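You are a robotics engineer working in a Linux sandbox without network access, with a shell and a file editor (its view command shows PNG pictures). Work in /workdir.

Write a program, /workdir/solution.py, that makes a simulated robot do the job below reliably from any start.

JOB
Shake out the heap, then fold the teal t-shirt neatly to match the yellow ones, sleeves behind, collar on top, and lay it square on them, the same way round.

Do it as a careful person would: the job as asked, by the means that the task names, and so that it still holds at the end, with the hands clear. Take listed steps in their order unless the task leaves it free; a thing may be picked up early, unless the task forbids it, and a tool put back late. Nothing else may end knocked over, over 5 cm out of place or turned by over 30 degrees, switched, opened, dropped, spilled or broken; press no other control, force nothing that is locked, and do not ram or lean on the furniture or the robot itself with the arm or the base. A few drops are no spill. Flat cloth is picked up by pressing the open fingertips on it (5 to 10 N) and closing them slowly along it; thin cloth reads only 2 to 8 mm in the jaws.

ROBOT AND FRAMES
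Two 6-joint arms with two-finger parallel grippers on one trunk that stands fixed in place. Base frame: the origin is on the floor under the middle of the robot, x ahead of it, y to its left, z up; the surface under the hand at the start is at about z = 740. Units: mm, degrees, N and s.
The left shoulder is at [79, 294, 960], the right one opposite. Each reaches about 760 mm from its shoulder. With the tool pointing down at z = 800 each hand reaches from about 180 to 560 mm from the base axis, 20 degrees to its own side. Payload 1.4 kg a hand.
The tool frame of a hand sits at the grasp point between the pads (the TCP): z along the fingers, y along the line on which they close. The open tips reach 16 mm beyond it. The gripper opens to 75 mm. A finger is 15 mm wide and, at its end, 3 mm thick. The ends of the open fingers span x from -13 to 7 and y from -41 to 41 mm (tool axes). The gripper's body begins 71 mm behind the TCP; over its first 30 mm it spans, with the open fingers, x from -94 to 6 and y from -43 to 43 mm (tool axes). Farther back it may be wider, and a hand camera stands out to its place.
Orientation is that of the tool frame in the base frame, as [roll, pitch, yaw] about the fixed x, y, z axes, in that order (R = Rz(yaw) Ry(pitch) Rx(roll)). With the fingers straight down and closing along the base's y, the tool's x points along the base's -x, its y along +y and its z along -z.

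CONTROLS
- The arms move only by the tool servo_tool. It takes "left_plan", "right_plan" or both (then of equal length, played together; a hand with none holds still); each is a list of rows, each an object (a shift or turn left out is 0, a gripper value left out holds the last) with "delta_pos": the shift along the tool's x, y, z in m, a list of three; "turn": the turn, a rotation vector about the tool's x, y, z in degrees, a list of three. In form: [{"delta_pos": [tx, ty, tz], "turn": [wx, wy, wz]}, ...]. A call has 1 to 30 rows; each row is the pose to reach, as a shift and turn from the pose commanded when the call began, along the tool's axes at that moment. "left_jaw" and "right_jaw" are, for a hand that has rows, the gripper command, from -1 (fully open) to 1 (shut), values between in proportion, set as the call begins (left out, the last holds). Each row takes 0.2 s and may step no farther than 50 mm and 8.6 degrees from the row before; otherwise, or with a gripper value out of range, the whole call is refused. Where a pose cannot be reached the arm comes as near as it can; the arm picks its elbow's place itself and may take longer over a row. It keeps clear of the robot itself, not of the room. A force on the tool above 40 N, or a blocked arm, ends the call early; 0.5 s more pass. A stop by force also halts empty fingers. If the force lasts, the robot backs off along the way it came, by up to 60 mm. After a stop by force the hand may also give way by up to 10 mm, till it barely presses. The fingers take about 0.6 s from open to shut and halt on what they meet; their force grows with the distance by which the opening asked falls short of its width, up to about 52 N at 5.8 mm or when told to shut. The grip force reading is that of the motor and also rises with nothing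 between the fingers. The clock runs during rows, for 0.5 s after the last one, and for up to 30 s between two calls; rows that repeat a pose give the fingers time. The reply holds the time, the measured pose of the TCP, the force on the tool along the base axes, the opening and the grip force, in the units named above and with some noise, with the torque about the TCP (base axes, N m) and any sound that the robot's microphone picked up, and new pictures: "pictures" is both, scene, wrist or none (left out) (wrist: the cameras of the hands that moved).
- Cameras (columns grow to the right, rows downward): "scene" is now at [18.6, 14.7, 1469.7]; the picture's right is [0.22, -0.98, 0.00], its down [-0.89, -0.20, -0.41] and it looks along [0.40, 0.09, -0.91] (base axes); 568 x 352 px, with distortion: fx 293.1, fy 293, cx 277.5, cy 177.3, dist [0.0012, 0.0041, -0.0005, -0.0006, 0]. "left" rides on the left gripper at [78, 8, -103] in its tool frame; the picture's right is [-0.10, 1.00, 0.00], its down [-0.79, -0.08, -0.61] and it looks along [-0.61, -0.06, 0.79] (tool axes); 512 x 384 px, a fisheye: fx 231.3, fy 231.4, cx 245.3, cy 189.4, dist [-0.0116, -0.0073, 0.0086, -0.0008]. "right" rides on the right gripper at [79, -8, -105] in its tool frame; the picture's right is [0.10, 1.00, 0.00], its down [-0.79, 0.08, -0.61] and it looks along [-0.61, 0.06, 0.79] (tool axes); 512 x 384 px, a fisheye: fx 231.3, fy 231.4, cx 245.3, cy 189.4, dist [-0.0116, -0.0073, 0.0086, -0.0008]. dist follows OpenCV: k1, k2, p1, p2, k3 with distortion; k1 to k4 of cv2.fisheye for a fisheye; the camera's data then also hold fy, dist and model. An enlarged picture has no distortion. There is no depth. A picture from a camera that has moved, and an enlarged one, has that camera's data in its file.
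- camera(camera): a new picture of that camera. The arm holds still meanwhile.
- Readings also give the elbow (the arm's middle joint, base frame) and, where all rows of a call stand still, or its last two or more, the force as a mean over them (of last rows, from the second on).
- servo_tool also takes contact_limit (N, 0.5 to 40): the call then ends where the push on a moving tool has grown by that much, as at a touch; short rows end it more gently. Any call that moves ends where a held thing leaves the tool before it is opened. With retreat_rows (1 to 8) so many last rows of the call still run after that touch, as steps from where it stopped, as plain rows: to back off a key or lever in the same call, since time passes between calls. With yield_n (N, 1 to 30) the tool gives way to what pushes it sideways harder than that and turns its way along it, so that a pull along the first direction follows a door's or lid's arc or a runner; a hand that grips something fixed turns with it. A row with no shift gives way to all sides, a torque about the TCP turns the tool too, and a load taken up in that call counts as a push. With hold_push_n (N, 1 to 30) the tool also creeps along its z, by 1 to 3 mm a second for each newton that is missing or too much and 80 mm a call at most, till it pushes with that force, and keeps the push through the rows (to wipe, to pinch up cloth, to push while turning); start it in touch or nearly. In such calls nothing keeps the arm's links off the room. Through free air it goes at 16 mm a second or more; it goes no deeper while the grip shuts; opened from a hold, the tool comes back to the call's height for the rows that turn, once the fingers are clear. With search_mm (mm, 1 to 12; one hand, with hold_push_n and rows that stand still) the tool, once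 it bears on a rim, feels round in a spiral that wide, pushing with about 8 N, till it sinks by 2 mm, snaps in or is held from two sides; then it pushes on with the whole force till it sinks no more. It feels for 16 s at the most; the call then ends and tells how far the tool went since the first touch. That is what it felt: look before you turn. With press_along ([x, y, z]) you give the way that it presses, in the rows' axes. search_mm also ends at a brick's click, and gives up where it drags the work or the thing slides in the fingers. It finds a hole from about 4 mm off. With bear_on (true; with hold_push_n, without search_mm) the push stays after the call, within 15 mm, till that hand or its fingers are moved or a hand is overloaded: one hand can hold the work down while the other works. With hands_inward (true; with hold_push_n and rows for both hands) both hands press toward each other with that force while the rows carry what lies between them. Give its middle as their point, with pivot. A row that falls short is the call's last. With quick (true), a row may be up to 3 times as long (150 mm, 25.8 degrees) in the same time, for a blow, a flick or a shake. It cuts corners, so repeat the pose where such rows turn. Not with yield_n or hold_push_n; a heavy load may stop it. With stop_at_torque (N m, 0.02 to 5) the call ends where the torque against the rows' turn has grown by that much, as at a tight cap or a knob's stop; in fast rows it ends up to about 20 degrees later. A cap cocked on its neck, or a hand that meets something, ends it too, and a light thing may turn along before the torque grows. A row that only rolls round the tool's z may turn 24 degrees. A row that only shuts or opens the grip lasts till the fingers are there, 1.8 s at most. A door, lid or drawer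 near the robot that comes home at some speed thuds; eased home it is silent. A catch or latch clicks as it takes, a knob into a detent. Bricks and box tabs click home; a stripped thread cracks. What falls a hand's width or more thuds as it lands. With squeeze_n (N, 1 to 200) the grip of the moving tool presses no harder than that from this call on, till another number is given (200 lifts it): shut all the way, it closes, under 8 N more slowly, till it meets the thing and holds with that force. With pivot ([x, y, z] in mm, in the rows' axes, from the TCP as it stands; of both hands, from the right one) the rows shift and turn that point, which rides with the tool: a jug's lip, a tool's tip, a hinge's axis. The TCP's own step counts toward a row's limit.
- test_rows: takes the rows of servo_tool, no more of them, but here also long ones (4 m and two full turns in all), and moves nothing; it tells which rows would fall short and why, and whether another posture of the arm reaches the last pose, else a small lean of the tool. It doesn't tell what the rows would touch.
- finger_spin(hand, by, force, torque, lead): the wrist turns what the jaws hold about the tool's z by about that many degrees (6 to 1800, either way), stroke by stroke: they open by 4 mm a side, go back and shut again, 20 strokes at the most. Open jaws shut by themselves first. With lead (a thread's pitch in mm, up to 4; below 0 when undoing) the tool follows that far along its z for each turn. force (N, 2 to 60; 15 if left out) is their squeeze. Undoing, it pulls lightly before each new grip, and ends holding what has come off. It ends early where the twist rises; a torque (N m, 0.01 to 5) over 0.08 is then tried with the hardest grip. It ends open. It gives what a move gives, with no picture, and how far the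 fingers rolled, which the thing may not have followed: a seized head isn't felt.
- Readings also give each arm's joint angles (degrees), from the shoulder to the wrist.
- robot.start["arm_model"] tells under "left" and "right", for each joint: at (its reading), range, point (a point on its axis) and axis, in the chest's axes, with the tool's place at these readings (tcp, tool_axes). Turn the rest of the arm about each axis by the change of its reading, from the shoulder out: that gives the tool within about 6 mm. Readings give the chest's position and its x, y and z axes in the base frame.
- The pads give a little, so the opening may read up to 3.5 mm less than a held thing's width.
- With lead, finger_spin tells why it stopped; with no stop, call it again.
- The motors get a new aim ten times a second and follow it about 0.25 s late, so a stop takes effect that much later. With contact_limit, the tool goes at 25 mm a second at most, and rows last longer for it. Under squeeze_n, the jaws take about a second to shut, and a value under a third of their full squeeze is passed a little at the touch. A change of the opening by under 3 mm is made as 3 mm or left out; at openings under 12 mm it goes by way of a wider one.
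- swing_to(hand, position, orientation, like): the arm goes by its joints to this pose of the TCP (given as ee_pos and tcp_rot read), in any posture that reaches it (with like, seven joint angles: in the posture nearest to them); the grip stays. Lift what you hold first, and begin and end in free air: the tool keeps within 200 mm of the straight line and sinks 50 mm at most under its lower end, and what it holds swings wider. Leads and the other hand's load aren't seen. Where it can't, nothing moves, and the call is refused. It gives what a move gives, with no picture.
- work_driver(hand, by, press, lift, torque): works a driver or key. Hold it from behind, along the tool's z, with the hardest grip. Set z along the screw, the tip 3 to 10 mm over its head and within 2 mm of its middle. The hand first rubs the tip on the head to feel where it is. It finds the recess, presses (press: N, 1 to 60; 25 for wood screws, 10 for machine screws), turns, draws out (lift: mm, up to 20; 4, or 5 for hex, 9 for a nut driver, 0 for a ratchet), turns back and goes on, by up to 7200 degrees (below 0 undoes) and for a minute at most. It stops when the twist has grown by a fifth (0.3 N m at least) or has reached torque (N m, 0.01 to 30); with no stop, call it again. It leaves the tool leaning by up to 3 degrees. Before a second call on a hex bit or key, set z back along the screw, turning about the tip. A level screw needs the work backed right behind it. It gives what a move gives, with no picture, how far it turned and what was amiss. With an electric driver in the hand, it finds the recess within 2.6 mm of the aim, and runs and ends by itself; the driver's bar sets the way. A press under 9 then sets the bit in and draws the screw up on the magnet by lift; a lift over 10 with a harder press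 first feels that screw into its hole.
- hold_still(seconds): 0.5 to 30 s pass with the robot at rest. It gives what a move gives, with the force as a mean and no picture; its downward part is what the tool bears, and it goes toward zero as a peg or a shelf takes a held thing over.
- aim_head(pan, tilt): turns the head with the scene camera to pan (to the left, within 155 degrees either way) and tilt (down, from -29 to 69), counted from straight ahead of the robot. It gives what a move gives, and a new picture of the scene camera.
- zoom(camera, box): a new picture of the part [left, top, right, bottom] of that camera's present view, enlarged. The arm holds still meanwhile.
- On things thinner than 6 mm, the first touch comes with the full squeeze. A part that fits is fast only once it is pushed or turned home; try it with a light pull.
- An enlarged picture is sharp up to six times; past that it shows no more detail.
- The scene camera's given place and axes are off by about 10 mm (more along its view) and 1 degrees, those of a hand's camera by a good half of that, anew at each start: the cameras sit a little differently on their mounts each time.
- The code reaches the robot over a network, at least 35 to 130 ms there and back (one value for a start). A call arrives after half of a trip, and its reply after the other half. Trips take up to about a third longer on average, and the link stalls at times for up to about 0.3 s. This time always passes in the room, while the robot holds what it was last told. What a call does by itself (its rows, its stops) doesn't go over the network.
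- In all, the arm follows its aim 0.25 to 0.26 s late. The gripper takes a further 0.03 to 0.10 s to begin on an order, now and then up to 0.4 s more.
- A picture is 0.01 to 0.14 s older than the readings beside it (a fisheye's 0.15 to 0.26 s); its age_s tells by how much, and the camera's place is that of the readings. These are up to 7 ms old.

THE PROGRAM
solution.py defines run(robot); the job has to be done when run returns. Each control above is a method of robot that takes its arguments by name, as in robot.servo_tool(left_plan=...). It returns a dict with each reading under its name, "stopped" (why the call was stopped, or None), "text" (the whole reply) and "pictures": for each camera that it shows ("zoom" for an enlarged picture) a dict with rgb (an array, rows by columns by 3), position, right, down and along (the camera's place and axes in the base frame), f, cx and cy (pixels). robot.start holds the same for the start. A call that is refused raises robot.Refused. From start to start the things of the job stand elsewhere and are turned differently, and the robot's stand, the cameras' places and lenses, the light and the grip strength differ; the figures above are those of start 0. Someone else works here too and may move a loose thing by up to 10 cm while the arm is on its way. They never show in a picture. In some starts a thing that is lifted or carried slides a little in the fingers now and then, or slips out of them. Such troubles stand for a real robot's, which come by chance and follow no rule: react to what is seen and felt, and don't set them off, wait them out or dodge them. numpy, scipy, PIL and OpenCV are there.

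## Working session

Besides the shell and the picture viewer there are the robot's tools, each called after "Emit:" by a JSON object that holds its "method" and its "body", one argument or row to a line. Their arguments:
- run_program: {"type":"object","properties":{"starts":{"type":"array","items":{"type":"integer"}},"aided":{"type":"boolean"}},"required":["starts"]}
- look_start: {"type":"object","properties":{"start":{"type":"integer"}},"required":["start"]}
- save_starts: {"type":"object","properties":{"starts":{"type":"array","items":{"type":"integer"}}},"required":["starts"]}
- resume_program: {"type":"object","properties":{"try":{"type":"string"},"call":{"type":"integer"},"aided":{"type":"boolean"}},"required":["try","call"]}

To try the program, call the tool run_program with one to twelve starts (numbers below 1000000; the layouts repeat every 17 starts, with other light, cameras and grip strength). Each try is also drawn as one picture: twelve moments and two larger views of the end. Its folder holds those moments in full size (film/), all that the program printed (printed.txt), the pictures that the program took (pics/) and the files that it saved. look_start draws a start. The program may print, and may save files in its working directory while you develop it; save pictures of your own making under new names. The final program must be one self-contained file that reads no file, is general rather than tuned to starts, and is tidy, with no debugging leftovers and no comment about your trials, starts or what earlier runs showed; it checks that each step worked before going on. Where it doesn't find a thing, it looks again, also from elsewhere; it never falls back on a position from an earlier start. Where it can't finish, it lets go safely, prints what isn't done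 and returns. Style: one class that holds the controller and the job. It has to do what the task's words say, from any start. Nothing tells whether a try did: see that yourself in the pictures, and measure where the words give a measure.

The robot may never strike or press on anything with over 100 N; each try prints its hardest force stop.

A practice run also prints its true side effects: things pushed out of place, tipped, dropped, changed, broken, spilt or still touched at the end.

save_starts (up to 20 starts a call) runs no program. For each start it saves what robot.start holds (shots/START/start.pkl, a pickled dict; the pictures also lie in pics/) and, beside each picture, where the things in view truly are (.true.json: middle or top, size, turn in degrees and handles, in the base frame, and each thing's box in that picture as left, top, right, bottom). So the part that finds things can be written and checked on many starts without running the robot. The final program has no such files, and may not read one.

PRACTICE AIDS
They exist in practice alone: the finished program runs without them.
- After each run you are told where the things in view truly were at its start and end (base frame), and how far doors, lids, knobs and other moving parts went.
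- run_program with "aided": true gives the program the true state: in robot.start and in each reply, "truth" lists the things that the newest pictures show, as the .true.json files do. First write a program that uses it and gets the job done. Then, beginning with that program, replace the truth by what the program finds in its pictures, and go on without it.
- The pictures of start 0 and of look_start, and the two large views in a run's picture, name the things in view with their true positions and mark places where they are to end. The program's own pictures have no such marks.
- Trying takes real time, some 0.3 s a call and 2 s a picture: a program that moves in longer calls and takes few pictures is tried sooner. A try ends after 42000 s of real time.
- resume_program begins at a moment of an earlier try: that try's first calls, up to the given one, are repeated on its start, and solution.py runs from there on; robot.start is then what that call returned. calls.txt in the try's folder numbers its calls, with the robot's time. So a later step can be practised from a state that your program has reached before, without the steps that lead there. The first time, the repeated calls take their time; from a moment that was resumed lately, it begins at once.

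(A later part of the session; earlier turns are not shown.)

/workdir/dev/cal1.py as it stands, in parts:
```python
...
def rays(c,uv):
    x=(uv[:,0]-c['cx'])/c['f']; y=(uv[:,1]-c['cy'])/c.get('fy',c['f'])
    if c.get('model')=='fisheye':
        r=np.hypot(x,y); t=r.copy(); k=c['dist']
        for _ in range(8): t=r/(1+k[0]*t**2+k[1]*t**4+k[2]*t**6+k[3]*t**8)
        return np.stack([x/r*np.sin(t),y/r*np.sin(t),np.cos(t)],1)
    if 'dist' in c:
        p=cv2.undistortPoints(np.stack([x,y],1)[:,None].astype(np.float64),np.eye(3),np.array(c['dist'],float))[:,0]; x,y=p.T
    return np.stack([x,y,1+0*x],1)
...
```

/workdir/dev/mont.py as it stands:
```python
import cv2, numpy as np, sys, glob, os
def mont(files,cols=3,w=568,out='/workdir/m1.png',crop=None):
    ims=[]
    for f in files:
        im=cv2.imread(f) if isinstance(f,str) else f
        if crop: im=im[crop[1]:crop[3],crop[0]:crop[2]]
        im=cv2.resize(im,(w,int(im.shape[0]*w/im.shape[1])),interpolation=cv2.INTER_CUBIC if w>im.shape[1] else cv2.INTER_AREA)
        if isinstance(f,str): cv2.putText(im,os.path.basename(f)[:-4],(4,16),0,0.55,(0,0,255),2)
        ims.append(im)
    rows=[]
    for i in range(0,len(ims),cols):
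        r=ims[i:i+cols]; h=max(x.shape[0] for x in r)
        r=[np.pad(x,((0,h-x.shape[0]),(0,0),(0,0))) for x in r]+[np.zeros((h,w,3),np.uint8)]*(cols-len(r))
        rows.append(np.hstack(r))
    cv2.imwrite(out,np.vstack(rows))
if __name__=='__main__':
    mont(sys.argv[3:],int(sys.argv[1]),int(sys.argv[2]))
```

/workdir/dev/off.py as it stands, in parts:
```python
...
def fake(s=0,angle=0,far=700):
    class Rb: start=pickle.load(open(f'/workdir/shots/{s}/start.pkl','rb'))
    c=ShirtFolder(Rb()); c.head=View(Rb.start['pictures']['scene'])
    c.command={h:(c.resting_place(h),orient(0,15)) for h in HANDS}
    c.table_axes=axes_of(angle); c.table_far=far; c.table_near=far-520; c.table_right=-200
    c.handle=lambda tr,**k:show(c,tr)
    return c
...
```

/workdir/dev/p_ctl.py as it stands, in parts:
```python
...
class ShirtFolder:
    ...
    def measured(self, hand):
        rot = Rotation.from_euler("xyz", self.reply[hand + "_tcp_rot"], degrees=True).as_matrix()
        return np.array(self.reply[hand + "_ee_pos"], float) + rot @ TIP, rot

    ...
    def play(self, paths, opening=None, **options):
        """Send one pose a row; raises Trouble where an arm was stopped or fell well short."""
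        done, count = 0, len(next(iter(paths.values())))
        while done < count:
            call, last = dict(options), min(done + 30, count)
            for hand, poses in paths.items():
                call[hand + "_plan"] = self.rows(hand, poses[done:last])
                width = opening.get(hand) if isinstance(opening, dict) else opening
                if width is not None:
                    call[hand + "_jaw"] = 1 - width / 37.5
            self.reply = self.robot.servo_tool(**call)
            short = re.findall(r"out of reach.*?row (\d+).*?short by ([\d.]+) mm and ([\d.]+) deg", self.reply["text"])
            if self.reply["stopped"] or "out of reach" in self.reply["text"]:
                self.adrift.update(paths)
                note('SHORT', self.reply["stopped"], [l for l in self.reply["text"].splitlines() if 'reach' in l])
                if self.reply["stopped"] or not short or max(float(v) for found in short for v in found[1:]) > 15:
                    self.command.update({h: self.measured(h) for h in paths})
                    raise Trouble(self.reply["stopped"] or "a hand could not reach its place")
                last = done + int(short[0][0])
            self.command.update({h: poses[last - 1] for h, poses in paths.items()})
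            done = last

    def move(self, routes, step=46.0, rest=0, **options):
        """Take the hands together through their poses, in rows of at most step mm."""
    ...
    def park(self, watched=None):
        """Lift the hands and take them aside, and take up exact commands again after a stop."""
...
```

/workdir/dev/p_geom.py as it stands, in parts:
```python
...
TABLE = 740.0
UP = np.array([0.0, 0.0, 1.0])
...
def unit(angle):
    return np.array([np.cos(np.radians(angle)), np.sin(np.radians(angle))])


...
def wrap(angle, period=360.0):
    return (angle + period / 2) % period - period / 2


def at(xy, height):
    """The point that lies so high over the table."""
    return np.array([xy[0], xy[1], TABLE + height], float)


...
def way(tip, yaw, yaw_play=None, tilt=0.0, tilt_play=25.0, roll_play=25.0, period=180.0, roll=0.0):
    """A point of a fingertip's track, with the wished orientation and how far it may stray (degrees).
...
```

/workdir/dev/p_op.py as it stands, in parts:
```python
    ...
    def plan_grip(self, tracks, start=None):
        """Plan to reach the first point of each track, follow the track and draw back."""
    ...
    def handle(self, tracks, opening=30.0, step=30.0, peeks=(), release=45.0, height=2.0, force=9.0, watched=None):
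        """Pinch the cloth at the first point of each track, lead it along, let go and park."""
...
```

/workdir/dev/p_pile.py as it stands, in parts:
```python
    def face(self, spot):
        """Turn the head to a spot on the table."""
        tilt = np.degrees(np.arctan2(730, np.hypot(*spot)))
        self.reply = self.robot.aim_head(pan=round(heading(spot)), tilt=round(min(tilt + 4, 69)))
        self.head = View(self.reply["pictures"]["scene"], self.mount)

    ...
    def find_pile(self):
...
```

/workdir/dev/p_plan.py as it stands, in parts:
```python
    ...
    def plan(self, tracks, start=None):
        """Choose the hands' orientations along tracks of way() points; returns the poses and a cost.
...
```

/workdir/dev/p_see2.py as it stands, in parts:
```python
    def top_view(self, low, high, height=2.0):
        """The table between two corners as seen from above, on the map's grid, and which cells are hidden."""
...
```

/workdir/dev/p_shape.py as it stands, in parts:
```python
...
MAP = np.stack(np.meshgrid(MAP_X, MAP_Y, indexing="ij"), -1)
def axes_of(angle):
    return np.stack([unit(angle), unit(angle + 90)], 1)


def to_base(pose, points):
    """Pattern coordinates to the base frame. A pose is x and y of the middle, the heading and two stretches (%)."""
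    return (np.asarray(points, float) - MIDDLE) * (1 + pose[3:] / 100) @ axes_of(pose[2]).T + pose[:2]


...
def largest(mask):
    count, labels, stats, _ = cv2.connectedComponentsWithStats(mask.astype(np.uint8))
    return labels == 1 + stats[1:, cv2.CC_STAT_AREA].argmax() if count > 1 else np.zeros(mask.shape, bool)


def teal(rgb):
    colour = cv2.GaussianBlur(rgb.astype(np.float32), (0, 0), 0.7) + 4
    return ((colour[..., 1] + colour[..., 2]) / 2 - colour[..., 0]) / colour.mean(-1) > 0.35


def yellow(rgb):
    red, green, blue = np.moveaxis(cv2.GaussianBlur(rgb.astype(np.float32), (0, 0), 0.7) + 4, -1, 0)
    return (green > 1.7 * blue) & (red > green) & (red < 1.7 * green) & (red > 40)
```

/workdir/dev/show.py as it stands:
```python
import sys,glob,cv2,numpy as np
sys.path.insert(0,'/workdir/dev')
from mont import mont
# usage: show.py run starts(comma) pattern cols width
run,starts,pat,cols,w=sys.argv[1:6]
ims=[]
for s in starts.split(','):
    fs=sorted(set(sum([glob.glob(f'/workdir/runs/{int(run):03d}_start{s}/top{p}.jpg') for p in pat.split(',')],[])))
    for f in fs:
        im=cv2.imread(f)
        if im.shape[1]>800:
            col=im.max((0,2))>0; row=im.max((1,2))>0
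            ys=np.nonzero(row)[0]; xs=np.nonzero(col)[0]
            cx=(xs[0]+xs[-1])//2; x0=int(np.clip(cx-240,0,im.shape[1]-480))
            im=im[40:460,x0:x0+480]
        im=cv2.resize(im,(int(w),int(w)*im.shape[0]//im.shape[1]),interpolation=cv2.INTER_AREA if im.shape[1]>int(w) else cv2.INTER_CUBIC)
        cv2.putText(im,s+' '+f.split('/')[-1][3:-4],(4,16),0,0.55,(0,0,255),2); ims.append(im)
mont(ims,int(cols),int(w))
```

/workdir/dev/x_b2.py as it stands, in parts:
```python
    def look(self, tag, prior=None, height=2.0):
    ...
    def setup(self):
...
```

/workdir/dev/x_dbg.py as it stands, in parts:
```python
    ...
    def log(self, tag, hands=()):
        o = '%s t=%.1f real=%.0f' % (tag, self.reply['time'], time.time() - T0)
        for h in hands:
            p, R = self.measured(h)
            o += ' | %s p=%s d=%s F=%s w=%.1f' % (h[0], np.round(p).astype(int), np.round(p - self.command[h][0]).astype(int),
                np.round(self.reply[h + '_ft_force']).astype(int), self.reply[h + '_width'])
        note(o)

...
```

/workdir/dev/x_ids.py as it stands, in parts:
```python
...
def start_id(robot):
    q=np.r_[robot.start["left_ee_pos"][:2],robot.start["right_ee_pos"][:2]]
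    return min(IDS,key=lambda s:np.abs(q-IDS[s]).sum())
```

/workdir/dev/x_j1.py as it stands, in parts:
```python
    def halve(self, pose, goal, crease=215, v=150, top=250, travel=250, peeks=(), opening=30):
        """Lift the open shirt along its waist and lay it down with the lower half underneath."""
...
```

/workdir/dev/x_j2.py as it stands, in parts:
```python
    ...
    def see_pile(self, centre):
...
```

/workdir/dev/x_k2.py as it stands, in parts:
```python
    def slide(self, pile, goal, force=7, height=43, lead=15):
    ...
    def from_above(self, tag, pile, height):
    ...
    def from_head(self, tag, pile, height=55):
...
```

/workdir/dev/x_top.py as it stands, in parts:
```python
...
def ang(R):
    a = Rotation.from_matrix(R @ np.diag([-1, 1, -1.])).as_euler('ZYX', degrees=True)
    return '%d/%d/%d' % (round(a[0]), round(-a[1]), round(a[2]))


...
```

View /workdir/m1.png

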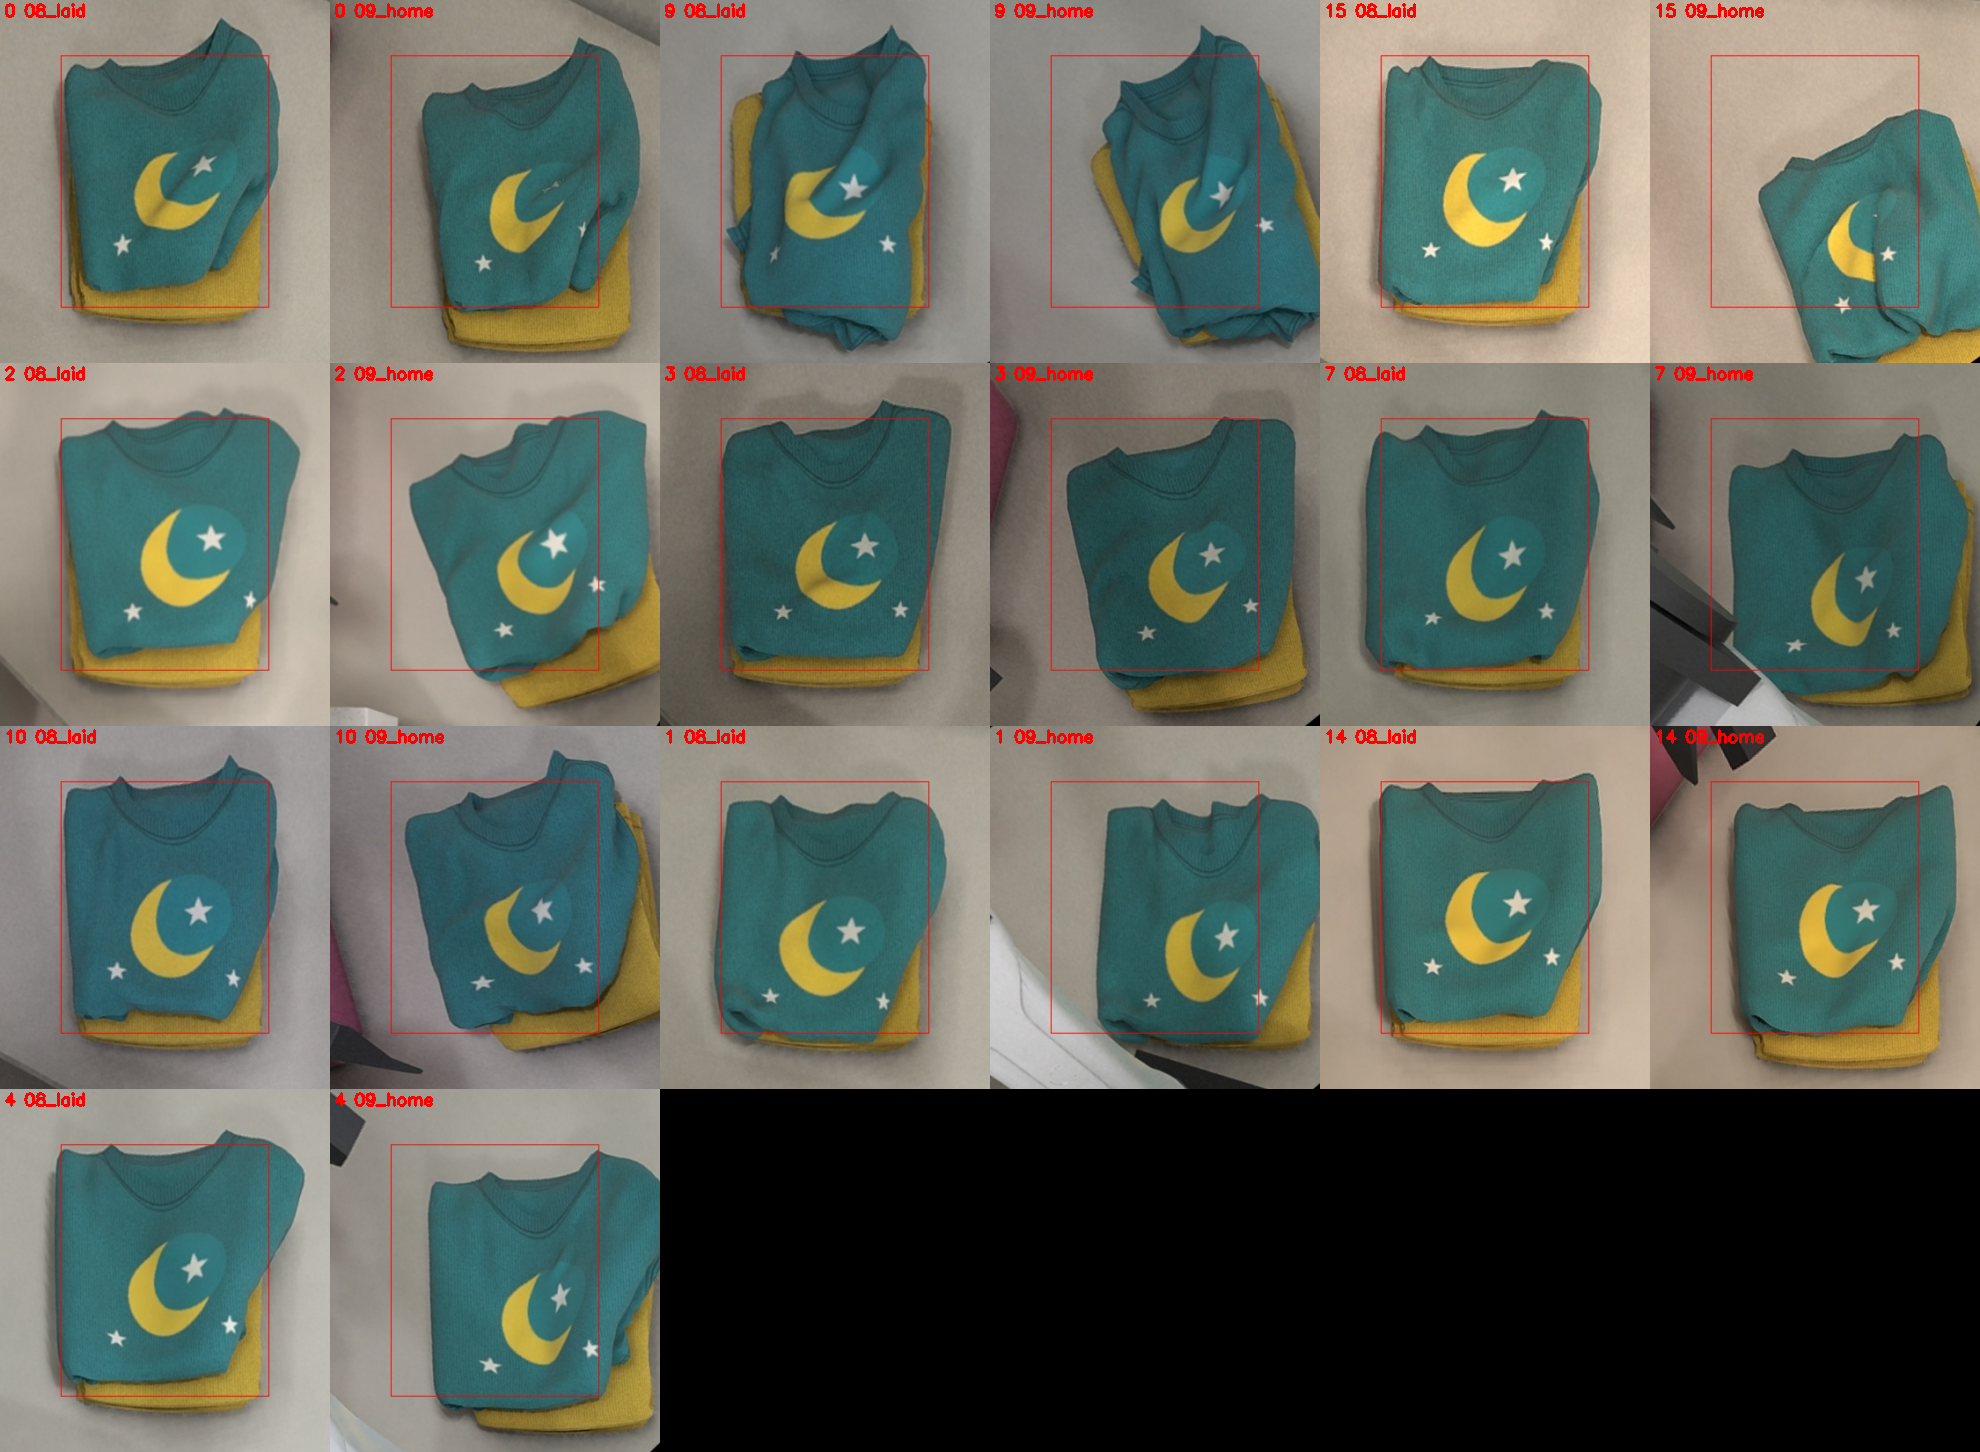

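```bash
cd /workdir; python3 dev/show.py 016 0,9,15,2,3,7,10,1,14,4 '*above' 5 375; cp m1.png m2.png; python3 dev/show.py 016 3,7,0,9 '*halved,*peek' 6 330; grep -E '^( *aim| *off|at|end| shut| low)' runs/016_start{3,5,9}/log.txt | cut -c10-210 | sed 's/np.float64//; s/array//g; s/real=[0-9]*//; s/log.txt://' | tail -52
```

```text
start3/  aim l (([-2.6,  3.7, -2.5]), ([ 0.9,  0.5, -2.3])) ((0.9918367346938776), 245)
start3/  aim r (([-1.2, -5.3, -3.8]), ([ 1.2, -1. ,  1.1])) ((0.6061946902654868), 226)
start3/ low t=18.2  | l p=[448 148 754] d=[ 5 -2 10] F=[0 2 4] w=29.4 | r p=[ 382 -134  751] d=[4 0 5] F=[0 1 3] w=29.4
start3/ shut t=24.8  | l p=[446 150 741] d=[20 -6 29] F=[-2  1 12] w=2.8 | r p=[ 379 -130  743] d=[18 12 22] F=[-1 -1 10] w=2.8
start3/   off {'left': ([ 0.8,  1.1, -1.8]), 'right': ([-0.1,  4.9, -0.5])}
start3/end t=34.2  | l p=[257 -46 756] d=[5 0 5] F=[-4  8  2] w=2.5 | r p=[ 503 -204  759] d=[1 8 6] F=[-10  -2   2] w=2.5
start3/  aim r (([ 1.3, -5.7, -4.7]), ([2.4, 2.2, 1.5])) ((0.5), 156)
start3/  aim l (([ 3.4,  6.5, -3.4]), ([-1.9, -2.3, -2. ])) ((0.7464788732394366), 213)
start3/ low t=70.6  | r p=[308 -62 751] d=[-2 -3  3] F=[-3 -4  4] w=59.5 | l p=[410  70 759] d=[ 5 -1 12] F=[0 1 3] w=59.5
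start3/ shut t=74.1  | r p=[312 -50 749] d=[19 25 24] F=[-2 -3 12] w=4.0 | l p=[411  65 744] d=[ 22 -16  33] F=[-4  3 12] w=5.0
start3/   off {'right': ([ 3.6, 12.2,  3.4]), 'left': ([ 4.8, -6.8, -0.5])}
start3/at6 t=81.6  | r p=[ 271  339 1120] d=[ 2 -5 -2] F=[-2 -7 -3] w=3.7 | l p=[ 429  434 1116] d=[-3  1 -4] F=[-4 -5 -6] w=5.0
start3/at8 t=83.6  | r p=[ 346  232 1011] d=[  4   7 -11] F=[5 5 0] w=3.7 | l p=[ 503  310 1025] d=[-2 -3  4] F=[-9 -4 -5] w=5.0
start3/end t=87.8  | r p=[299 306 815] d=[ 2  1 19] F=[0 0 3] w=3.7 | l p=[458 387 803] d=[ 3 -3  8] F=[-5 -1  1] w=5.0
start5/  aim l (([ 0.9, -4.7, -2.8]), ([0.7, 0.4, 3.8])) ((0.9077490774907749), 271)
start5/  aim r (([ 0. , -4.9, -3. ]), ([-1.9,  0.2, -2.3])) ((0.9957805907172996), 237)
start5/ low t=19.3  | l p=[429 231 751] d=[ 0 -3  6] F=[-2  0  2] w=29.4 | r p=[389 -62 754] d=[4 1 9] F=[-1 -2  3] w=30.5
start5/ shut t=26.1  | l p=[431 231 741] d=[19 -6 20] F=[-2 -1 10] w=2.7 | r p=[389 -64 743] d=[17  8 28] F=[-5 -4 12] w=3.0
start5/   off {'left': ([ 1.7, -1.2, -2. ]), 'right': ([ 0.9, -0.8, -0.5])}
start5/end t=36.0  | l p=[255 -35 756] d=[6 3 5] F=[-5  8  0] w=2.7 | r p=[ 497 -207  749] d=[-3  6 -2] F=[6 4 1] w=2.7
start5/  aim r (([ 2.6, -5.8, -7.1]), ([-2.3,  1.9, -3.1])) ((0.4435483870967742), 124)
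start5/  aim l (([ 0.8,  2.9, -4.7]), ([-2.7, -1.7,  3.4])) ((0.6556016597510373), 241)
start5/ low t=74.8  | r p=[296 -64 753] d=[ 3 -3  3] F=[ 1 -3  3] w=59.7 | l p=[409  85 754] d=[0 3 6] F=[-3  0  2] w=59.7
start5/ shut t=81.5  | r p=[291 -63 747] d=[14 15 19] F=[-1 -4 18] w=7.8 | l p=[411  79 743] d=[ 16 -12  23] F=[-6  3  9] w=5.4
start5/   off {'right': ([-3.5,  1.8, -0.7]), 'left': ([ 1.2, -3.4, -2.7])}
start5/ low t=86.0  | r p=[296 -64 751] d=[ 3 -3  1] F=[0 0 4] w=68.0
start5/ shut t=93.0  | r p=[290 -61 748] d=[20 23 24] F=[-2 -4 21] w=2.2
start5/   off {'right': ([-4.5,  4. , -0.6])}
start9/  aim l (([ 1. , 10.7, -2.1]), ([ 1.5,  5.7, -3.8])) ((0.9696969696969697), 231)
start9/  aim r (([-0.2, -2.7, -0.3]), ([-0.2, -0.5, -1.7])) ((0.7960199004975125), 201)
start9/ low t=18.7  | l p=[455  99 756] d=[ 5 -1 12] F=[1 1 3] w=29.4 | r p=[ 410 -185  743] d=[-5 -3  0] F=[-5  0  2] w=30.4
start9/ shut t=25.6  | l p=[452 102 739] d=[19 -6 33] F=[-3  1 12] w=1.9 | r p=[ 411 -181  741] d=[13  7 18] F=[-5 -1  9] w=4.2
start9/   off {'left': ([-0.8,  1.9, -3. ]), 'right': ([-3.3,  2.8,  0.6])}
start9/end t=35.6  | l p=[252 -53 756] d=[3 0 5] F=[-4  8  1] w=1.9 | r p=[ 501 -208  755] d=[1 7 5] F=[-10   0   1] w=3.8
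start9/  aim r (([3.2, 1.1, 0.9]), ([-0.7,  0.6, -2.1])) ((0.5981735159817352), 219)
start9/  aim l None ((0.38388625592417064), 211)
start9/ low t=72.2  | r p=[301 -76 744] d=[-6 -7  2] F=[-5 -5  7] w=59.8 | l p=[410  73 750] d=[-2  6  5] F=[-6  4  3] w=59.8
start9/ shut t=78.9  | r p=[301 -75 742] d=[11 10 19] F=[-5 -5 20] w=0.6 | l p=[419  66 746] d=[ 22 -11  29] F=[-3  3 12] w=3.2
start9/   off {'right': ([-3. , -0.6,  2.1]), 'left': ([10.3, -7.5,  2.6])}
start9/ low t=82.9  | r p=[305 -73 744] d=[-3 -1  2] F=[-5 -2  5] w=68.5
start9/ shut t=89.8  | r p=[320 -68 743] d=[35 25 27] F=[-3 -1 15] w=3.2
start9/   off {'right': ([15.8,  5.7,  2.9])}
start9/at6 t=97.5  | r p=[ 336  341 1105] d=[ 11 -13 -11] F=[ -4 -16  -7] w=3.2 | l p=[ 541  359 1120] d=[-5 -1  1] F=[-10  -8  -7] w=2.9
start9/at8 t=99.5  | r p=[ 340  271 1010] d=[ 10   4 -11] F=[ 6 10  1] w=3.2 | l p=[ 548  275 1029] d=[-4  3  5] F=[-1  0  2] w=2.9
start9/end t=103.4  | r p=[332 365 803] d=[ 2  1 12] F=[ -6 -16   3] w=3.2 | l p=[531 360 788] d=[-8 -9 -6] F=[13  2 -1] w=2.9
```

View /workdir/m2.png

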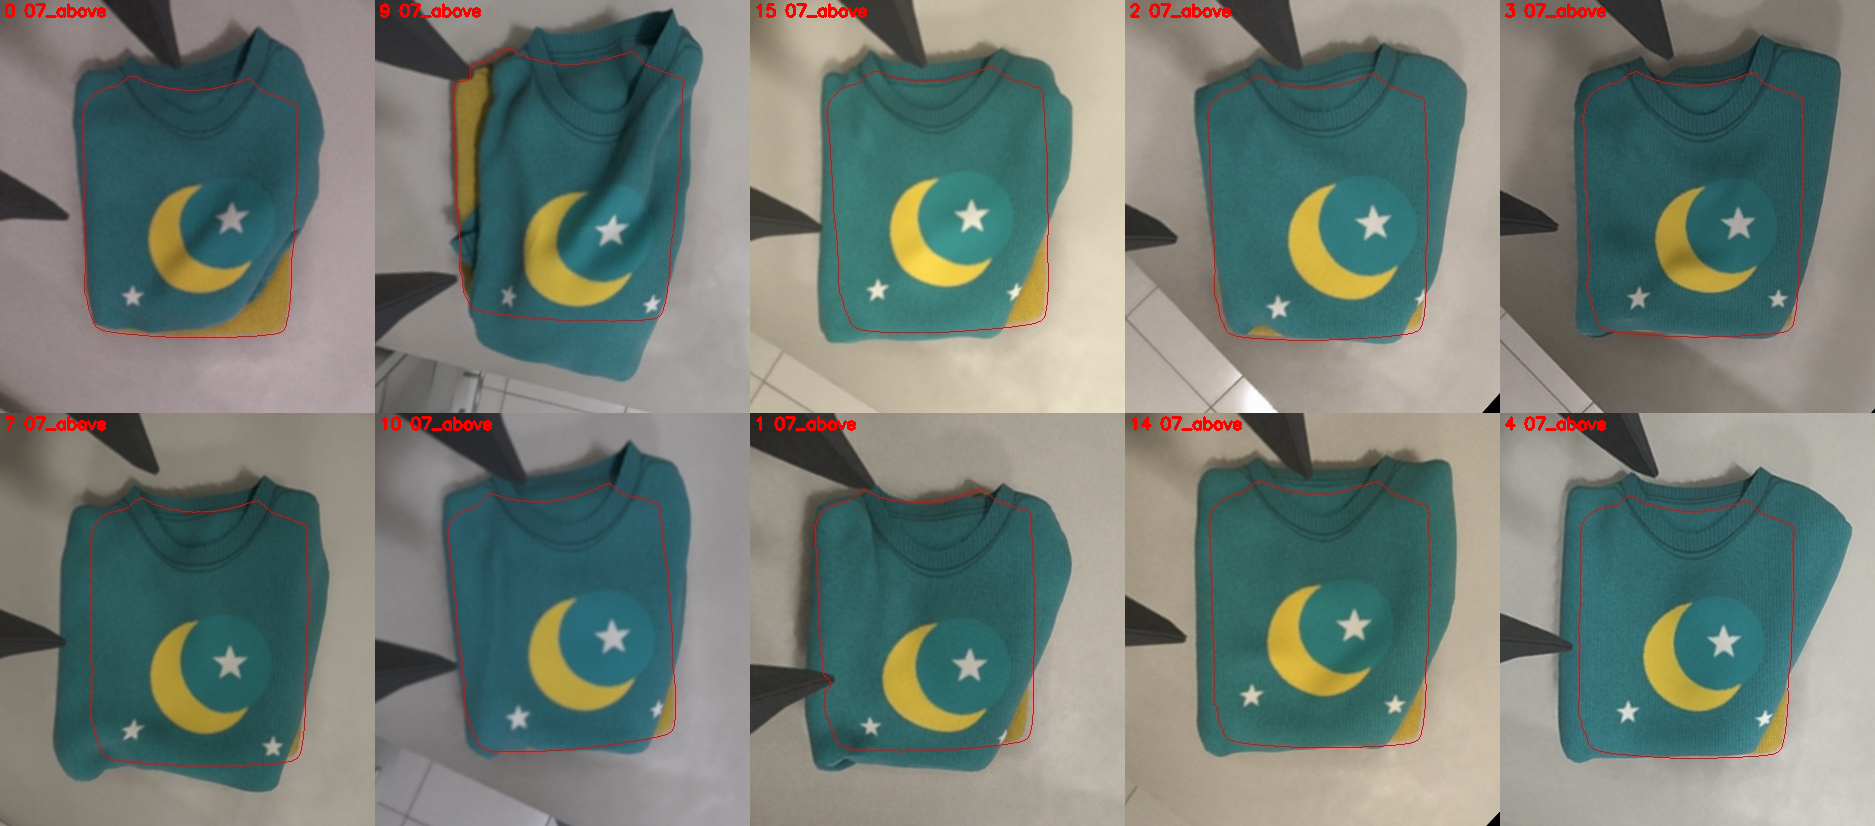

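View /workdir/m1.png

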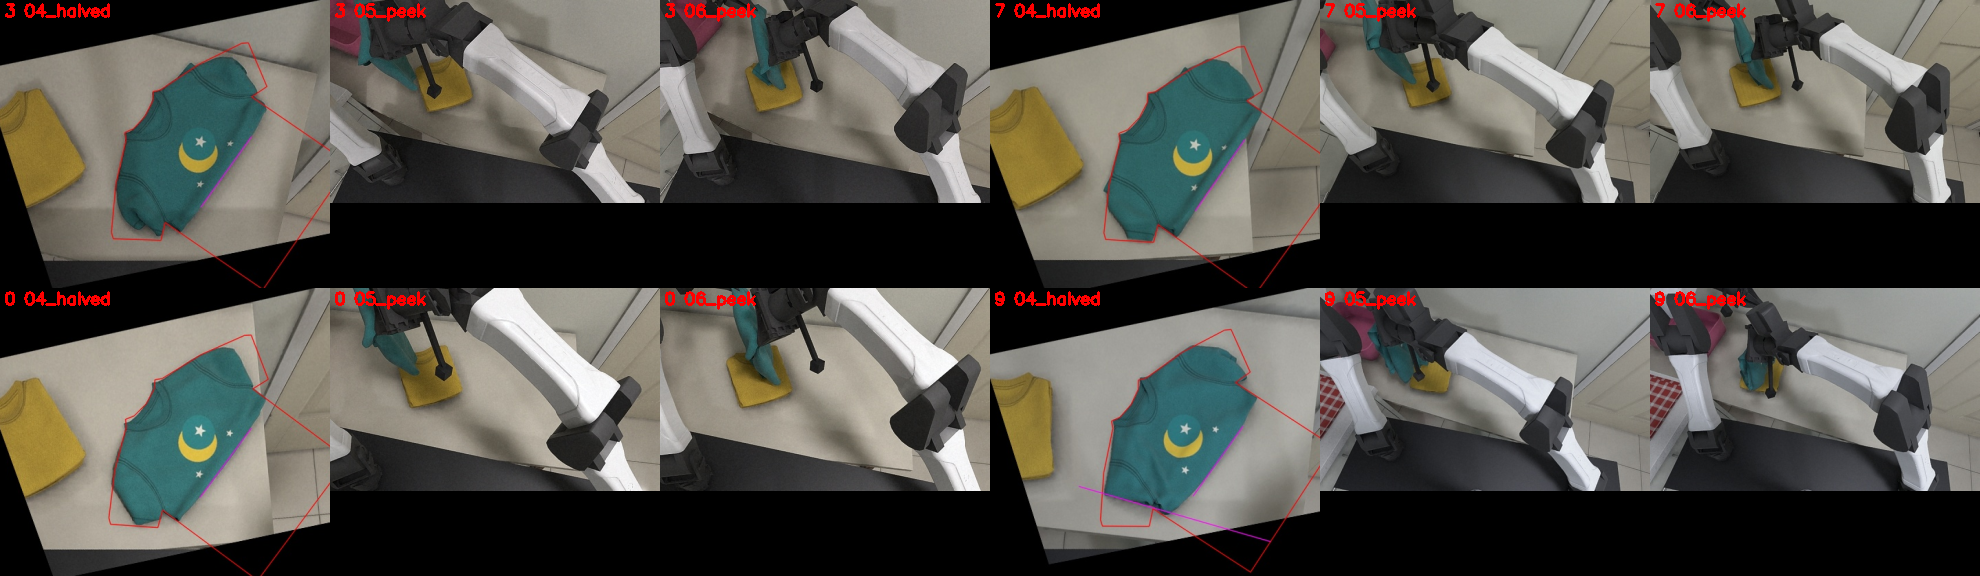

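```bash
cd /workdir; tail -8 runs/015_start10/calls.txt | cut -c1-400; cat runs/015_start10/printed.txt | tail; ls runs/015_start10/pics | tail -5; grep -hE '^(push|down|pushed|EXPECT|SHORT)' runs/015_start{9,2,3,0,12}/log.txt | cut -c1-250; python3 - <<'EOF'
import cv2
im=cv2.imread('/workdir/runs/015_start10/top11_trouble.jpg'); print(im.shape)
im2=cv2.imread('/workdir/runs/015_start10/film/'+sorted(__import__('os').listdir('/workdir/runs/015_start10/film'))[-1]); print(im2.shape)
EOF
ls runs/015_start10/film
```

```text
53 95.7 s servo_tool
54 100.7 s servo_tool
55 102.1 s aim_head
56 102.3 s camera
57 102.5 s zoom
58 107.2 s servo_tool
59 108.4 s servo_tool
60 108.5 s zoom
068_scene.png
069_zoom.json
069_zoom.png
073_zoom.json
073_zoom.png
push [497.7 348.7 -22.3] [-77.7 -93.7] skew -17.399204958505038 len 121.72124010259202 plan 30 ['68/15/0', '68/5/0', '78/-5/0', '88/-10/0', '88/-10/0']
down t=49.2 real=525 | l p=[565 465 763] d=[ 0 -1 13] F=[0 1 2] w=74.9
pushed t=51.8 real=533 | l p=[452 371 748] d=[10 14 -2] F=[ 6  5 -1] w=74.9
push [443.4 264.   -1.4] [54.3 84.7] skew -22.0 len 99.3130945899352 plan 16 ['-91/-25/0', '-91/-25/0', '-101/-25/0', '-111/-25/0', '-111/-20/0']
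down t=97.4 real=1095 | l p=[386 133 753] d=[-8  2  3] F=[-5  5  2] w=74.9
pushed t=99.6 real=1118 | l p=[395 275 746] d=[-9 -1 -4] F=[ 2 -3 -1] w=74.9
EXPECT [482.8 355.1 -21.4] [([467.0, 368.0, 771.0], -14.0), ([472.0, 359.0, 750.0], -14.0)]
push [456.3 431.9 -13.8] [ -36.3 -176.9] skew 2.1604264174899868 len 180.59195690658268 plan 22 ['76/0/0', '76/-5/0', '86/-10/0', '95/-10/0', '105/-10/0', '105/-10/0']
down t=48.5 real=500 | l p=[478 566 758] d=[3 1 8] F=[-12  -9   2] w=74.6
pushed t=52.0 real=510 | l p=[374 356 744] d=[-7  3 -6] F=[ 3  4 -3] w=74.6
push [415.  260.4  12.8] [ 41.4 171.5] skew -22.0 len 175.8879450244586 plan 15 ['-77/-25/0', '-77/-25/0', '-84/-25/0', '-91/-25/0', '-97/-25/0', '-97/-20/0']
down t=100.0 real=1106 | l p=[399 120 752] d=[-1  1  2] F=[-7  7  1] w=75.0
pushed t=102.8 real=1139 | l p=[376 335 743] d=[-9 -3 -7] F=[ 5 -2 -4] w=75.0
EXPECT [443.  434.   -7.2] [([411.0, 431.0, 771.0], -3.0), ([424.0, 436.0, 750.0], -5.0)]
push [529.1 447.4   1.8] [-109.1 -192.4] skew -22.0 len 218.29217578563544 plan 57 ['92/10/-10', '92/5/-10', '95/0/0', '98/-10/0', '102/-10/0', '105/-10/0', '105/-10/0']
down t=47.6 real=489 | l p=[550 581 755] d=[-1 -2  5] F=[-14  -9   2] w=74.7
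pushed t=51.1 real=499 | l p=[449 355 743] d=[-4  8 -7] F=[ 7  4 -2] w=74.7
push [480.  258.8  17.2] [-60.   -3.8] skew -13.593745655147131 len 60.14907433495224 plan 34 ['17/20/0', '17/10/0', '17/0/0', '17/5/0']
down t=61.1 real=515 | l p=[625 276 766] d=[ 4  1 16] F=[0 2 2] w=74.7
pushed t=62.6 real=521 | l p=[538 266 742] d=[11  4 -8] F=[13  0 -2] w=74.7
push [410.9 238.5  23.6] [118.2 209. ] skew 22.0 len 232.00380067771763 plan 844 ['-156/-5/0', '-156/-20/0', '-151/-30/0', '-146/-35/-10', '-151/-40/-20', '164/-40/20', '154/-30/30']
down t=110.6 real=1084 | l p=[281 139 756] d=[-1  3  6] F=[-1 -1  3] w=75.0
SHORT None ['left hand out of reach, approached as far as the arm can: row 11 (row 11: joint 6 at its end (1 is at the shoulder); short by 17.0 mm and 2.0 degrees)']
push [408.8 282.5  31.8] [ 29.3 207.3] skew -22.0 len 199.20120259694605 plan 15 ['-58/-20/0', '-58/-25/0', '-58/-25/0', '-58/-25/0', '-57/-25/0', '-57/-20/0']
down t=102.9 real=1047 | l p=[443 142 752] d=[ 2 -2  2] F=[-9  5  2] w=75.0
pushed t=106.3 real=1088 | l p=[389 363 743] d=[-1 -7 -7] F=[ 7 -2 -2] w=75.0
EXPECT [374.8 478.7  32.8] [([333.0, 442.0, 771.0], 38.0), ([337.0, 446.0, 750.0], 36.0)]
push [306.5 536.8  45.8] [ 113.5 -267.2] skew -22.0 len 290.3230879139035 plan 54 ['126/20/0', '136/10/0', '135/-5/0', '134/-10/0', '132/-10/0', '131/-10/0', '130/-10/0', '130/-10/0']
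down t=50.2 real=527 | l p=[229 639 748] d=[  1 -10  -2] F=[1 4 3] w=74.8
pushed t=54.1 real=542 | l p=[374 365 745] d=[-7  2 -5] F=[ 2  2 -2] w=75.0
push [439.4 283.8  41.4] [-132.9  253. ] skew -13.681871185795558 len 285.817252812353 plan 23 ['-49/-5/0', '-49/-10/0', '-48/-20/0', '-47/-25/0', '-46/-25/0', '-45/-25/0', '-44/-25/0', '-44/-20/0']
down t=105.2 real=1196 | l p=[507 162 761] d=[ 3 -1 11] F=[0 0 3] w=74.8
pushed t=109.2 real=1238 | l p=[353 438 743] d=[-2 -7 -7] F=[ 7 -1 -2] w=74.8
EXPECT [306.5 536.8  45.8] [([268.0, 486.0, 771.0], 55.0), ([281.0, 501.0, 750.0], 51.0)]
(351, 568, 3)
(400, 640, 3)
00_0s.png
01_7s.png
02_17s.png
03_32s.png
04_49s.png
05_52s.png
06_65s.png
07_68s.png
08_80s.png
09_94s.png
10_102s.png
11_109s.png
```

View /workdir/runs/015_start10/top11_trouble.jpg

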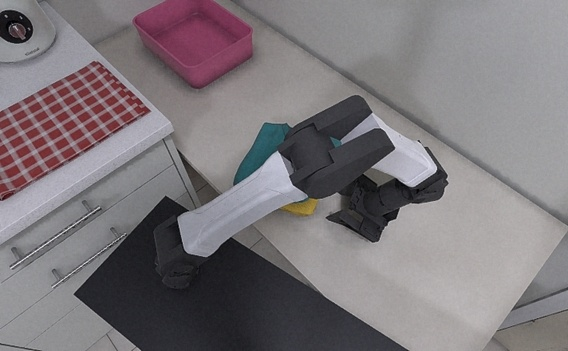

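```bash
cd /workdir/dev
cat > x_k3.py <<'EOF'

    def zigzag(self, pose, pile, level, path, us=(232, 410), v=100, opening=60, force=9, stretch=9, tilts=(18, -12), twist=20, peeks=(), release=35, lead=0):
        """path: (b, z, share of the twist) of the fingertips in the pile's frame"""
        mid = (us[0] + us[1]) / 2
        first, along = to_base(pose, (mid, v)), mid - self.crease - 118
        lay = [(pile[:2] + along * unit(pile[2]) + lead * max(k, 0) * unit(pile[2]) + 60 * -unit(pile[2] + 90) + (b + 60) * unit(pile[2] + 90 + twist * k), pile[2] + twist * k, level + z, 1) for b, z, k in path]
        start, angle, top, _ = lay[0]
        pts = [(first, pose[2], 70, 0.3), (first, pose[2], 180, 1), (first, pose[2], 320, 1)]
        pts += [(first + (start - first) * s, pose[2] + (angle - pose[2]) * s, max(top, 380), 1) for s in (1 / 3, 2 / 3)]
        tracks = {}
        for hand, u, st, tilt in (('right', us[0], -stretch / 2, tilts[0]), ('left', us[1], stretch / 2, tilts[1])):
            tracks[hand] = [way(at(to_base(pose, (u, v)), 1), pose[2], 8, tilt, 5, 1)]
            tracks[hand] += [way(at(c + (u + st * k - mid) * unit(a), z), a, 12, tilt + 7, 12, 40 if z > level + 30 else 20) for c, a, z, k in pts + lay]
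        self.handle(tracks, peeks=peeks, release=release, opening=opening, height=4, force=force)

    @staticmethod
    def arc(pile, side, length, turn):
        """Where the pile gets to when it is pushed so far in that direction of its own, turning evenly."""
        chord = length * np.sinc(turn / 360)
        return np.r_[pile[:2] + chord * unit(pile[2] + side + turn / 2), pile[2] + turn]

    def plan_push(self, pile, side, length, turn):
        depth = (94.5 if side % 180 else 114.5) + 10
        offset = np.clip(-np.radians(turn) / length * 15000, -50, 50)
        plans = []
        for facing, tilt in ((180, -15), (0, 27)):
            track = []
            for s, back, height in [(0, 32, 6), (0, 12, 17), *((s, 0, 17) for s in np.linspace(0, 1, 2 + int(length / 60))[1:]), (1, 30, 22)]:
                now = self.arc(pile, side, s * (length + 8), s * turn)
                tip = now[:2] + axes_of(now[2] + side) @ [-depth - back, offset]
                track.append(way(at(tip, height), now[2] + side + facing, 4, tilt, 10, 4, 360))
            plans.append(self.plan_grip({"left": track}))
        return min(plans, key=lambda plan: plan[1])

    def push_toward(self, pile, goal):
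        def rest(now):
            ahead, left = (goal[:2] - now[:2]) @ axes_of(now[2])
            return np.hypot(np.hypot(max(-ahead, 0.4 * ahead), max(-left, 0.4 * left)), 1.2 * wrap(goal[2] - now[2]))
        options = []
        for side in (0, 90, 180, 270):
            moves = [(length, length * bend) for length in np.arange(20, 420, 10.0) for bend in np.linspace(-0.18, 0.18, 19)]
            length, turn = min(moves, key=lambda move: rest(self.arc(pile, side, *move)))
            end = self.arc(pile, side, length, turn)
            if rest(end) < rest(pile) - 2:
                poses, cost = self.plan_push(pile, side, length, turn)
                note('  option', side, length, round(turn), end, round(rest(end)), round(cost), [ang(r) for p, r in poses['left'][3:-3]])
                options.append((rest(end) + max(cost - 40, 0), poses["left"], end))
        _, poses, end = min(options, key=lambda option: option[0])
        if getattr(self, 'dry', 0):
            return end
        self.move({"left": poses[:4]}, opening=75, step=35)
        self.log('down', ['left'])
        high = self.measured("left")[0][2] - TABLE - 14
        if high > 0:
            self.move({"left": [(poses[3][0] - high * UP, poses[3][1])]})
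        self.move({"left": poses[4:5]}, step=15)
        self.log('near', ['left'])
        self.move({"left": poses[5:-4]}, step=20)
        self.log('pushed', ['left'])
        self.move({"left": poses[-4:-2]})
        return end

    def see_stack(self, expected):
        self.park(expected[:2])
        self.face(expected[:2])
        rgb, hidden = self.top_view(expected[:2] - 220, expected[:2] + 220, 45)
        cells = largest(ndimage.binary_opening(ndimage.binary_closing(teal(rgb) | yellow(rgb), iterations=3), iterations=6))
        centre, _, angle = cv2.minAreaRect(MAP[cells].astype(np.float32))
        stack = np.r_[centre, expected[2] + wrap(angle - expected[2], 90)]
        note('STACK', stack, 'expected', expected, [(t['centre'], t['yaw'] + 90) for t in self.reply.get('truth', []) if 'yellow' in t['name']])
        return stack

    def job(self):
        sid = start_id(self.robot)
        P = lambda x, y, a: np.array([x, y, a, 0, 0.])
        C = [(120, 335, 1), (100, 300, 1), (-20, 235, 1), (-140, 180, 1), (-105, 160, 0.8), (-15, 88, 0.2), (50, 28, 0), (72, 10, 0)]
        D = [(130, 320, 1), (90, 260, 1), (-40, 205, 1), (-165, 180, 1), (-105, 160, 0.8), (-15, 88, 0.2), (50, 28, 0), (72, 10, 0)]
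        E = [(120, 335, 1), (100, 300, 1), (-20, 235, 1), (-140, 180, 1), (-100, 135, 1), (-15, 70, 0.6), (50, 28, 0.1), (72, 10, 0)]
        k = dict(path=C, du=22, u2=410) | {
            0: {}, 9: dict(twist=0), 15: dict(twist=35), 2: dict(path=D), 3: dict(path=D, twist=0), 7: dict(path=D, twist=35),
            12: dict(path=E), 10: dict(path=E, twist=10), 1: dict(opening=70), 5: dict(opening=70, path=D), 14: dict(u2=398), 13: dict(path=D, twist=10, stretch=2)}[sid]
        note('VARIANT', k)
        self.setup()
        pose, _ = self.look('start')
        goal = P(375, max(-130, (self.table_right + 120 - 375 * self.table_axes[0, 1]) / self.table_axes[1, 1] - 90), 55)
        self.halve(pose, goal, crease=222)
        home = pile = self.find_pile()
        stage = np.array([440., goal[1] + 385, 15])
        pile = self.see_pile(self.slide(pile, stage)[:2])
        self.from_above('bare', pile, 42)
        self.park()
        self.face((400, 80))
        pose, folds = self.look('halved', None, 4)
        self.crease = crease = folds[0].mean()
        self.zigzag(pose, pile, 42, us=(folds[0][1] + k.pop('du'), k.pop('u2')), peeks=(6, 8), **k)
        self.from_above('above', pile, 52)
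        self.from_head('laid', pile)
        for _ in range(4):
            if np.linalg.norm(home[:2] - pile[:2]) < 28 and abs(wrap(home[2] - pile[2])) < 17:
                break
            pile = self.see_stack(self.push_toward(pile, home))
        note('GOAL', home)
        self.from_head('home', pile)
EOF
sed -i 's/call\[hand + "_jaw"\] = 1 - width \/ 37.5/call[hand + "_jaw"] = 1 - min(width, 75) \/ 37.5/' p_ctl.py
./mk.sh x_b1.py x_b2.py x_j1.py x_j2.py x_k1.py x_k2.py x_k3.py x_run.py
cat > o8.py <<'EOF'
exec(open('off.py').read())
c=fake(); c.dry=1; c.crease=219
P=lambda x,y,a:np.array([x,y,a,0,0.])
D = [(130, 320, 1), (90, 260, 1), (-40, 205, 1), (-165, 180, 1), (-105, 160, 0.8), (-15, 88, 0.2), (50, 28, 0), (72, 10, 0)]
for st,tw in (((440,255,15),0),((440,255,15),20),((440,255,15),35),((440,255,0),20)):
    print(st,tw)
    c.zigzag(P(375,-130,55),np.array(st,float),42,D,us=(241,410),twist=tw)
note=lambda *a:print(*a[:7])
for s,home,(an,far) in ((0,(441,492,33),(5.5,708)),(3,(530,452,2),(-13,664)),(10,(529,467,-30),(-12.5,698)),(13,(245,500,20),(10,686)),(16,(566,278,9),(-11.5,696)),(9,(499,355,-22),(-6,732)),(7,(379,601,6),(4,720))):
    c=fake(0,an,far); c.dry=1
    pile=np.array([440.,255,15]); home=np.array(home,float); print(s,home)
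    for _ in range(4):
        if np.linalg.norm(home[:2] - pile[:2]) < 28 and abs(wrap(home[2] - pile[2])) < 17: break
        pile=c.push_toward(pile,home); print(' ->',pile)
EOF
time python3 o8.py
```

```text
(440, 255, 15) 0
cost 88
    r 55/20/0 55/25/0 55/25/10 55/30/20 42/35/30 28/40/50 5/60/60 5/40/50 15/30/40 15/25/30 15/25/20 15/25/20 15/30/20 15/35/20 [308. -51. 741.] [324. 299. 792.]
    l 55/-10/0 55/-5/0 55/-5/-10 55/0/-20 52/5/-30 38/10/-40 35/20/-40 25/15/-40 15/5/-40 15/5/-40 15/5/-30 15/0/-20 15/0/-10 15/0/0 [405.  87. 741.] [496. 345. 792.]
(440, 255, 15) 20
cost 60
    r 55/20/0 55/25/0 55/25/10 55/30/20 48/35/30 42/40/40 25/45/50 25/35/40 35/30/30 35/25/20 31/25/20 19/25/20 15/30/20 15/35/20 [308. -51. 741.] [324. 299. 792.]
    l 55/-10/0 55/-5/0 55/-5/-10 55/-5/-20 48/0/-30 42/5/-40 45/10/-40 35/5/-40 35/0/-40 35/-5/-40 31/-5/-30 19/-5/-20 15/-5/-10 15/0/0 [405.  87. 741.] [496. 345. 792.]
(440, 255, 15) 35
cost 48
    r 55/20/0 55/25/0 55/25/0 55/30/0 53/35/10 52/40/20 50/50/20 50/40/20 50/35/20 50/35/20 43/30/20 22/30/20 15/30/20 15/35/20 [308. -51. 741.] [324. 299. 792.]
    l 55/-10/0 55/-5/0 55/-5/-10 55/-5/-20 53/0/-30 52/0/-40 60/0/-40 50/-5/-30 50/-5/-30 50/-5/-30 43/-5/-20 22/-5/-10 15/-5/0 15/0/0 [405.  87. 741.] [496. 345. 792.]
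(440, 255, 0) 20
cost 79
    r 55/20/0 55/25/0 55/25/10 55/25/20 43/30/30 22/30/50 0/40/60 10/35/50 20/30/40 20/25/30 16/25/30 4/25/30 0/30/30 0/30/40 [308. -51. 741.] [340. 327. 792.]
    l 55/-10/0 55/-5/0 55/-5/-10 55/-5/-20 53/0/-30 42/5/-40 40/15/-40 30/10/-30 20/5/-30 20/5/-30 16/5/-20 4/0/-10 0/0/0 0/0/0 [405.  87. 741.] [518. 327. 792.]
0 [441. 492.  33.]
  option 0 150.0 27 [570.6 325.9  42. ] 85 5
  option 90 220.0 4 [375.  465.1  19.4] 33 10
 -> [375.  465.1  19.4]
  option 0 70.0 11 [438.3 494.6  30.6] 5 41
 -> [438.3 494.6  30.6]
3 [530. 452.   2.]
  option 0 150.0 9 [581.3 305.   24. ] 68 6
  option 90 200.0 -32 [443.4 452.4 -17. ] 41 13
 -> [443.4 452.4 -17. ]
  option 0 90.0 16 [532.1 438.5  -0.8] 7 145
  option 90 20.0 4 [448.7 471.7 -13.4] 38 9
 -> [448.7 471.7 -13.4]
  option 0 80.0 11 [527.8 460.8  -2.2] 10 137
 -> [527.8 460.8  -2.2]
10 [529. 467. -30.]
  option 0 90.0 -16 [529.1 265.8  -1.2] 88 17
  option 90 250.0 -45 [471.8 496.5 -30. ] 26 51
 -> [471.8 496.5 -30. ]
  option 0 60.0 0 [523.8 466.5 -30. ] 2 167
 -> [523.8 466.5 -30. ]
13 [245. 500.  20.]
  option 90 280.0 39 [284.1 481.   54.2] 45 14
  option 180 250.0 -30 [192.8 255.  -15. ] 109 68
  option 270 60.0 11 [460.9 198.8  25.8] 159 9
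 -> [284.1 481.   54.2]
  option 90 50.0 -9 [246.  513.3  45.2] 33 4
  option 180 50.0 -9 [251.8 442.9  45.2] 38 8
 -> [246.  513.3  45.2]
  option 180 40.0 -7 [216.1 486.8  38. ] 26 7
  option 270 40.0 -7 [272.5 483.4  38. ] 27 79
 -> [216.1 486.8  38. ]
  option 0 30.0 -5 [240.6 504.1  32.6] 16 836
  option 270 30.0 -5 [233.4 462.3  32.6] 22 129
 -> [233.4 462.3  32.6]
16 [566. 278.   9.]
  option 0 130.0 -8 [567.5 280.    7.2] 3 12
 -> [567.5 280.    7.2]
9 [499. 355. -22.]
  option 0 70.0 -13 [509.1 265.6   2.4] 47 17
  option 90 110.0 -20 [430.3 364.   -4.8] 35 11
 -> [430.3 364.   -4.8]
  option 0 70.0 -13 [498.8 350.6 -17.4] 6 164
 -> [498.8 350.6 -17.4]
7 [379. 601.   6.]
  option 90 350.0 -7 [370.3 597.8   8. ] 4 11
 -> [370.3 597.8   8. ]
real	0m19.909s
user	0m33.882s
sys	0m1.226s
```

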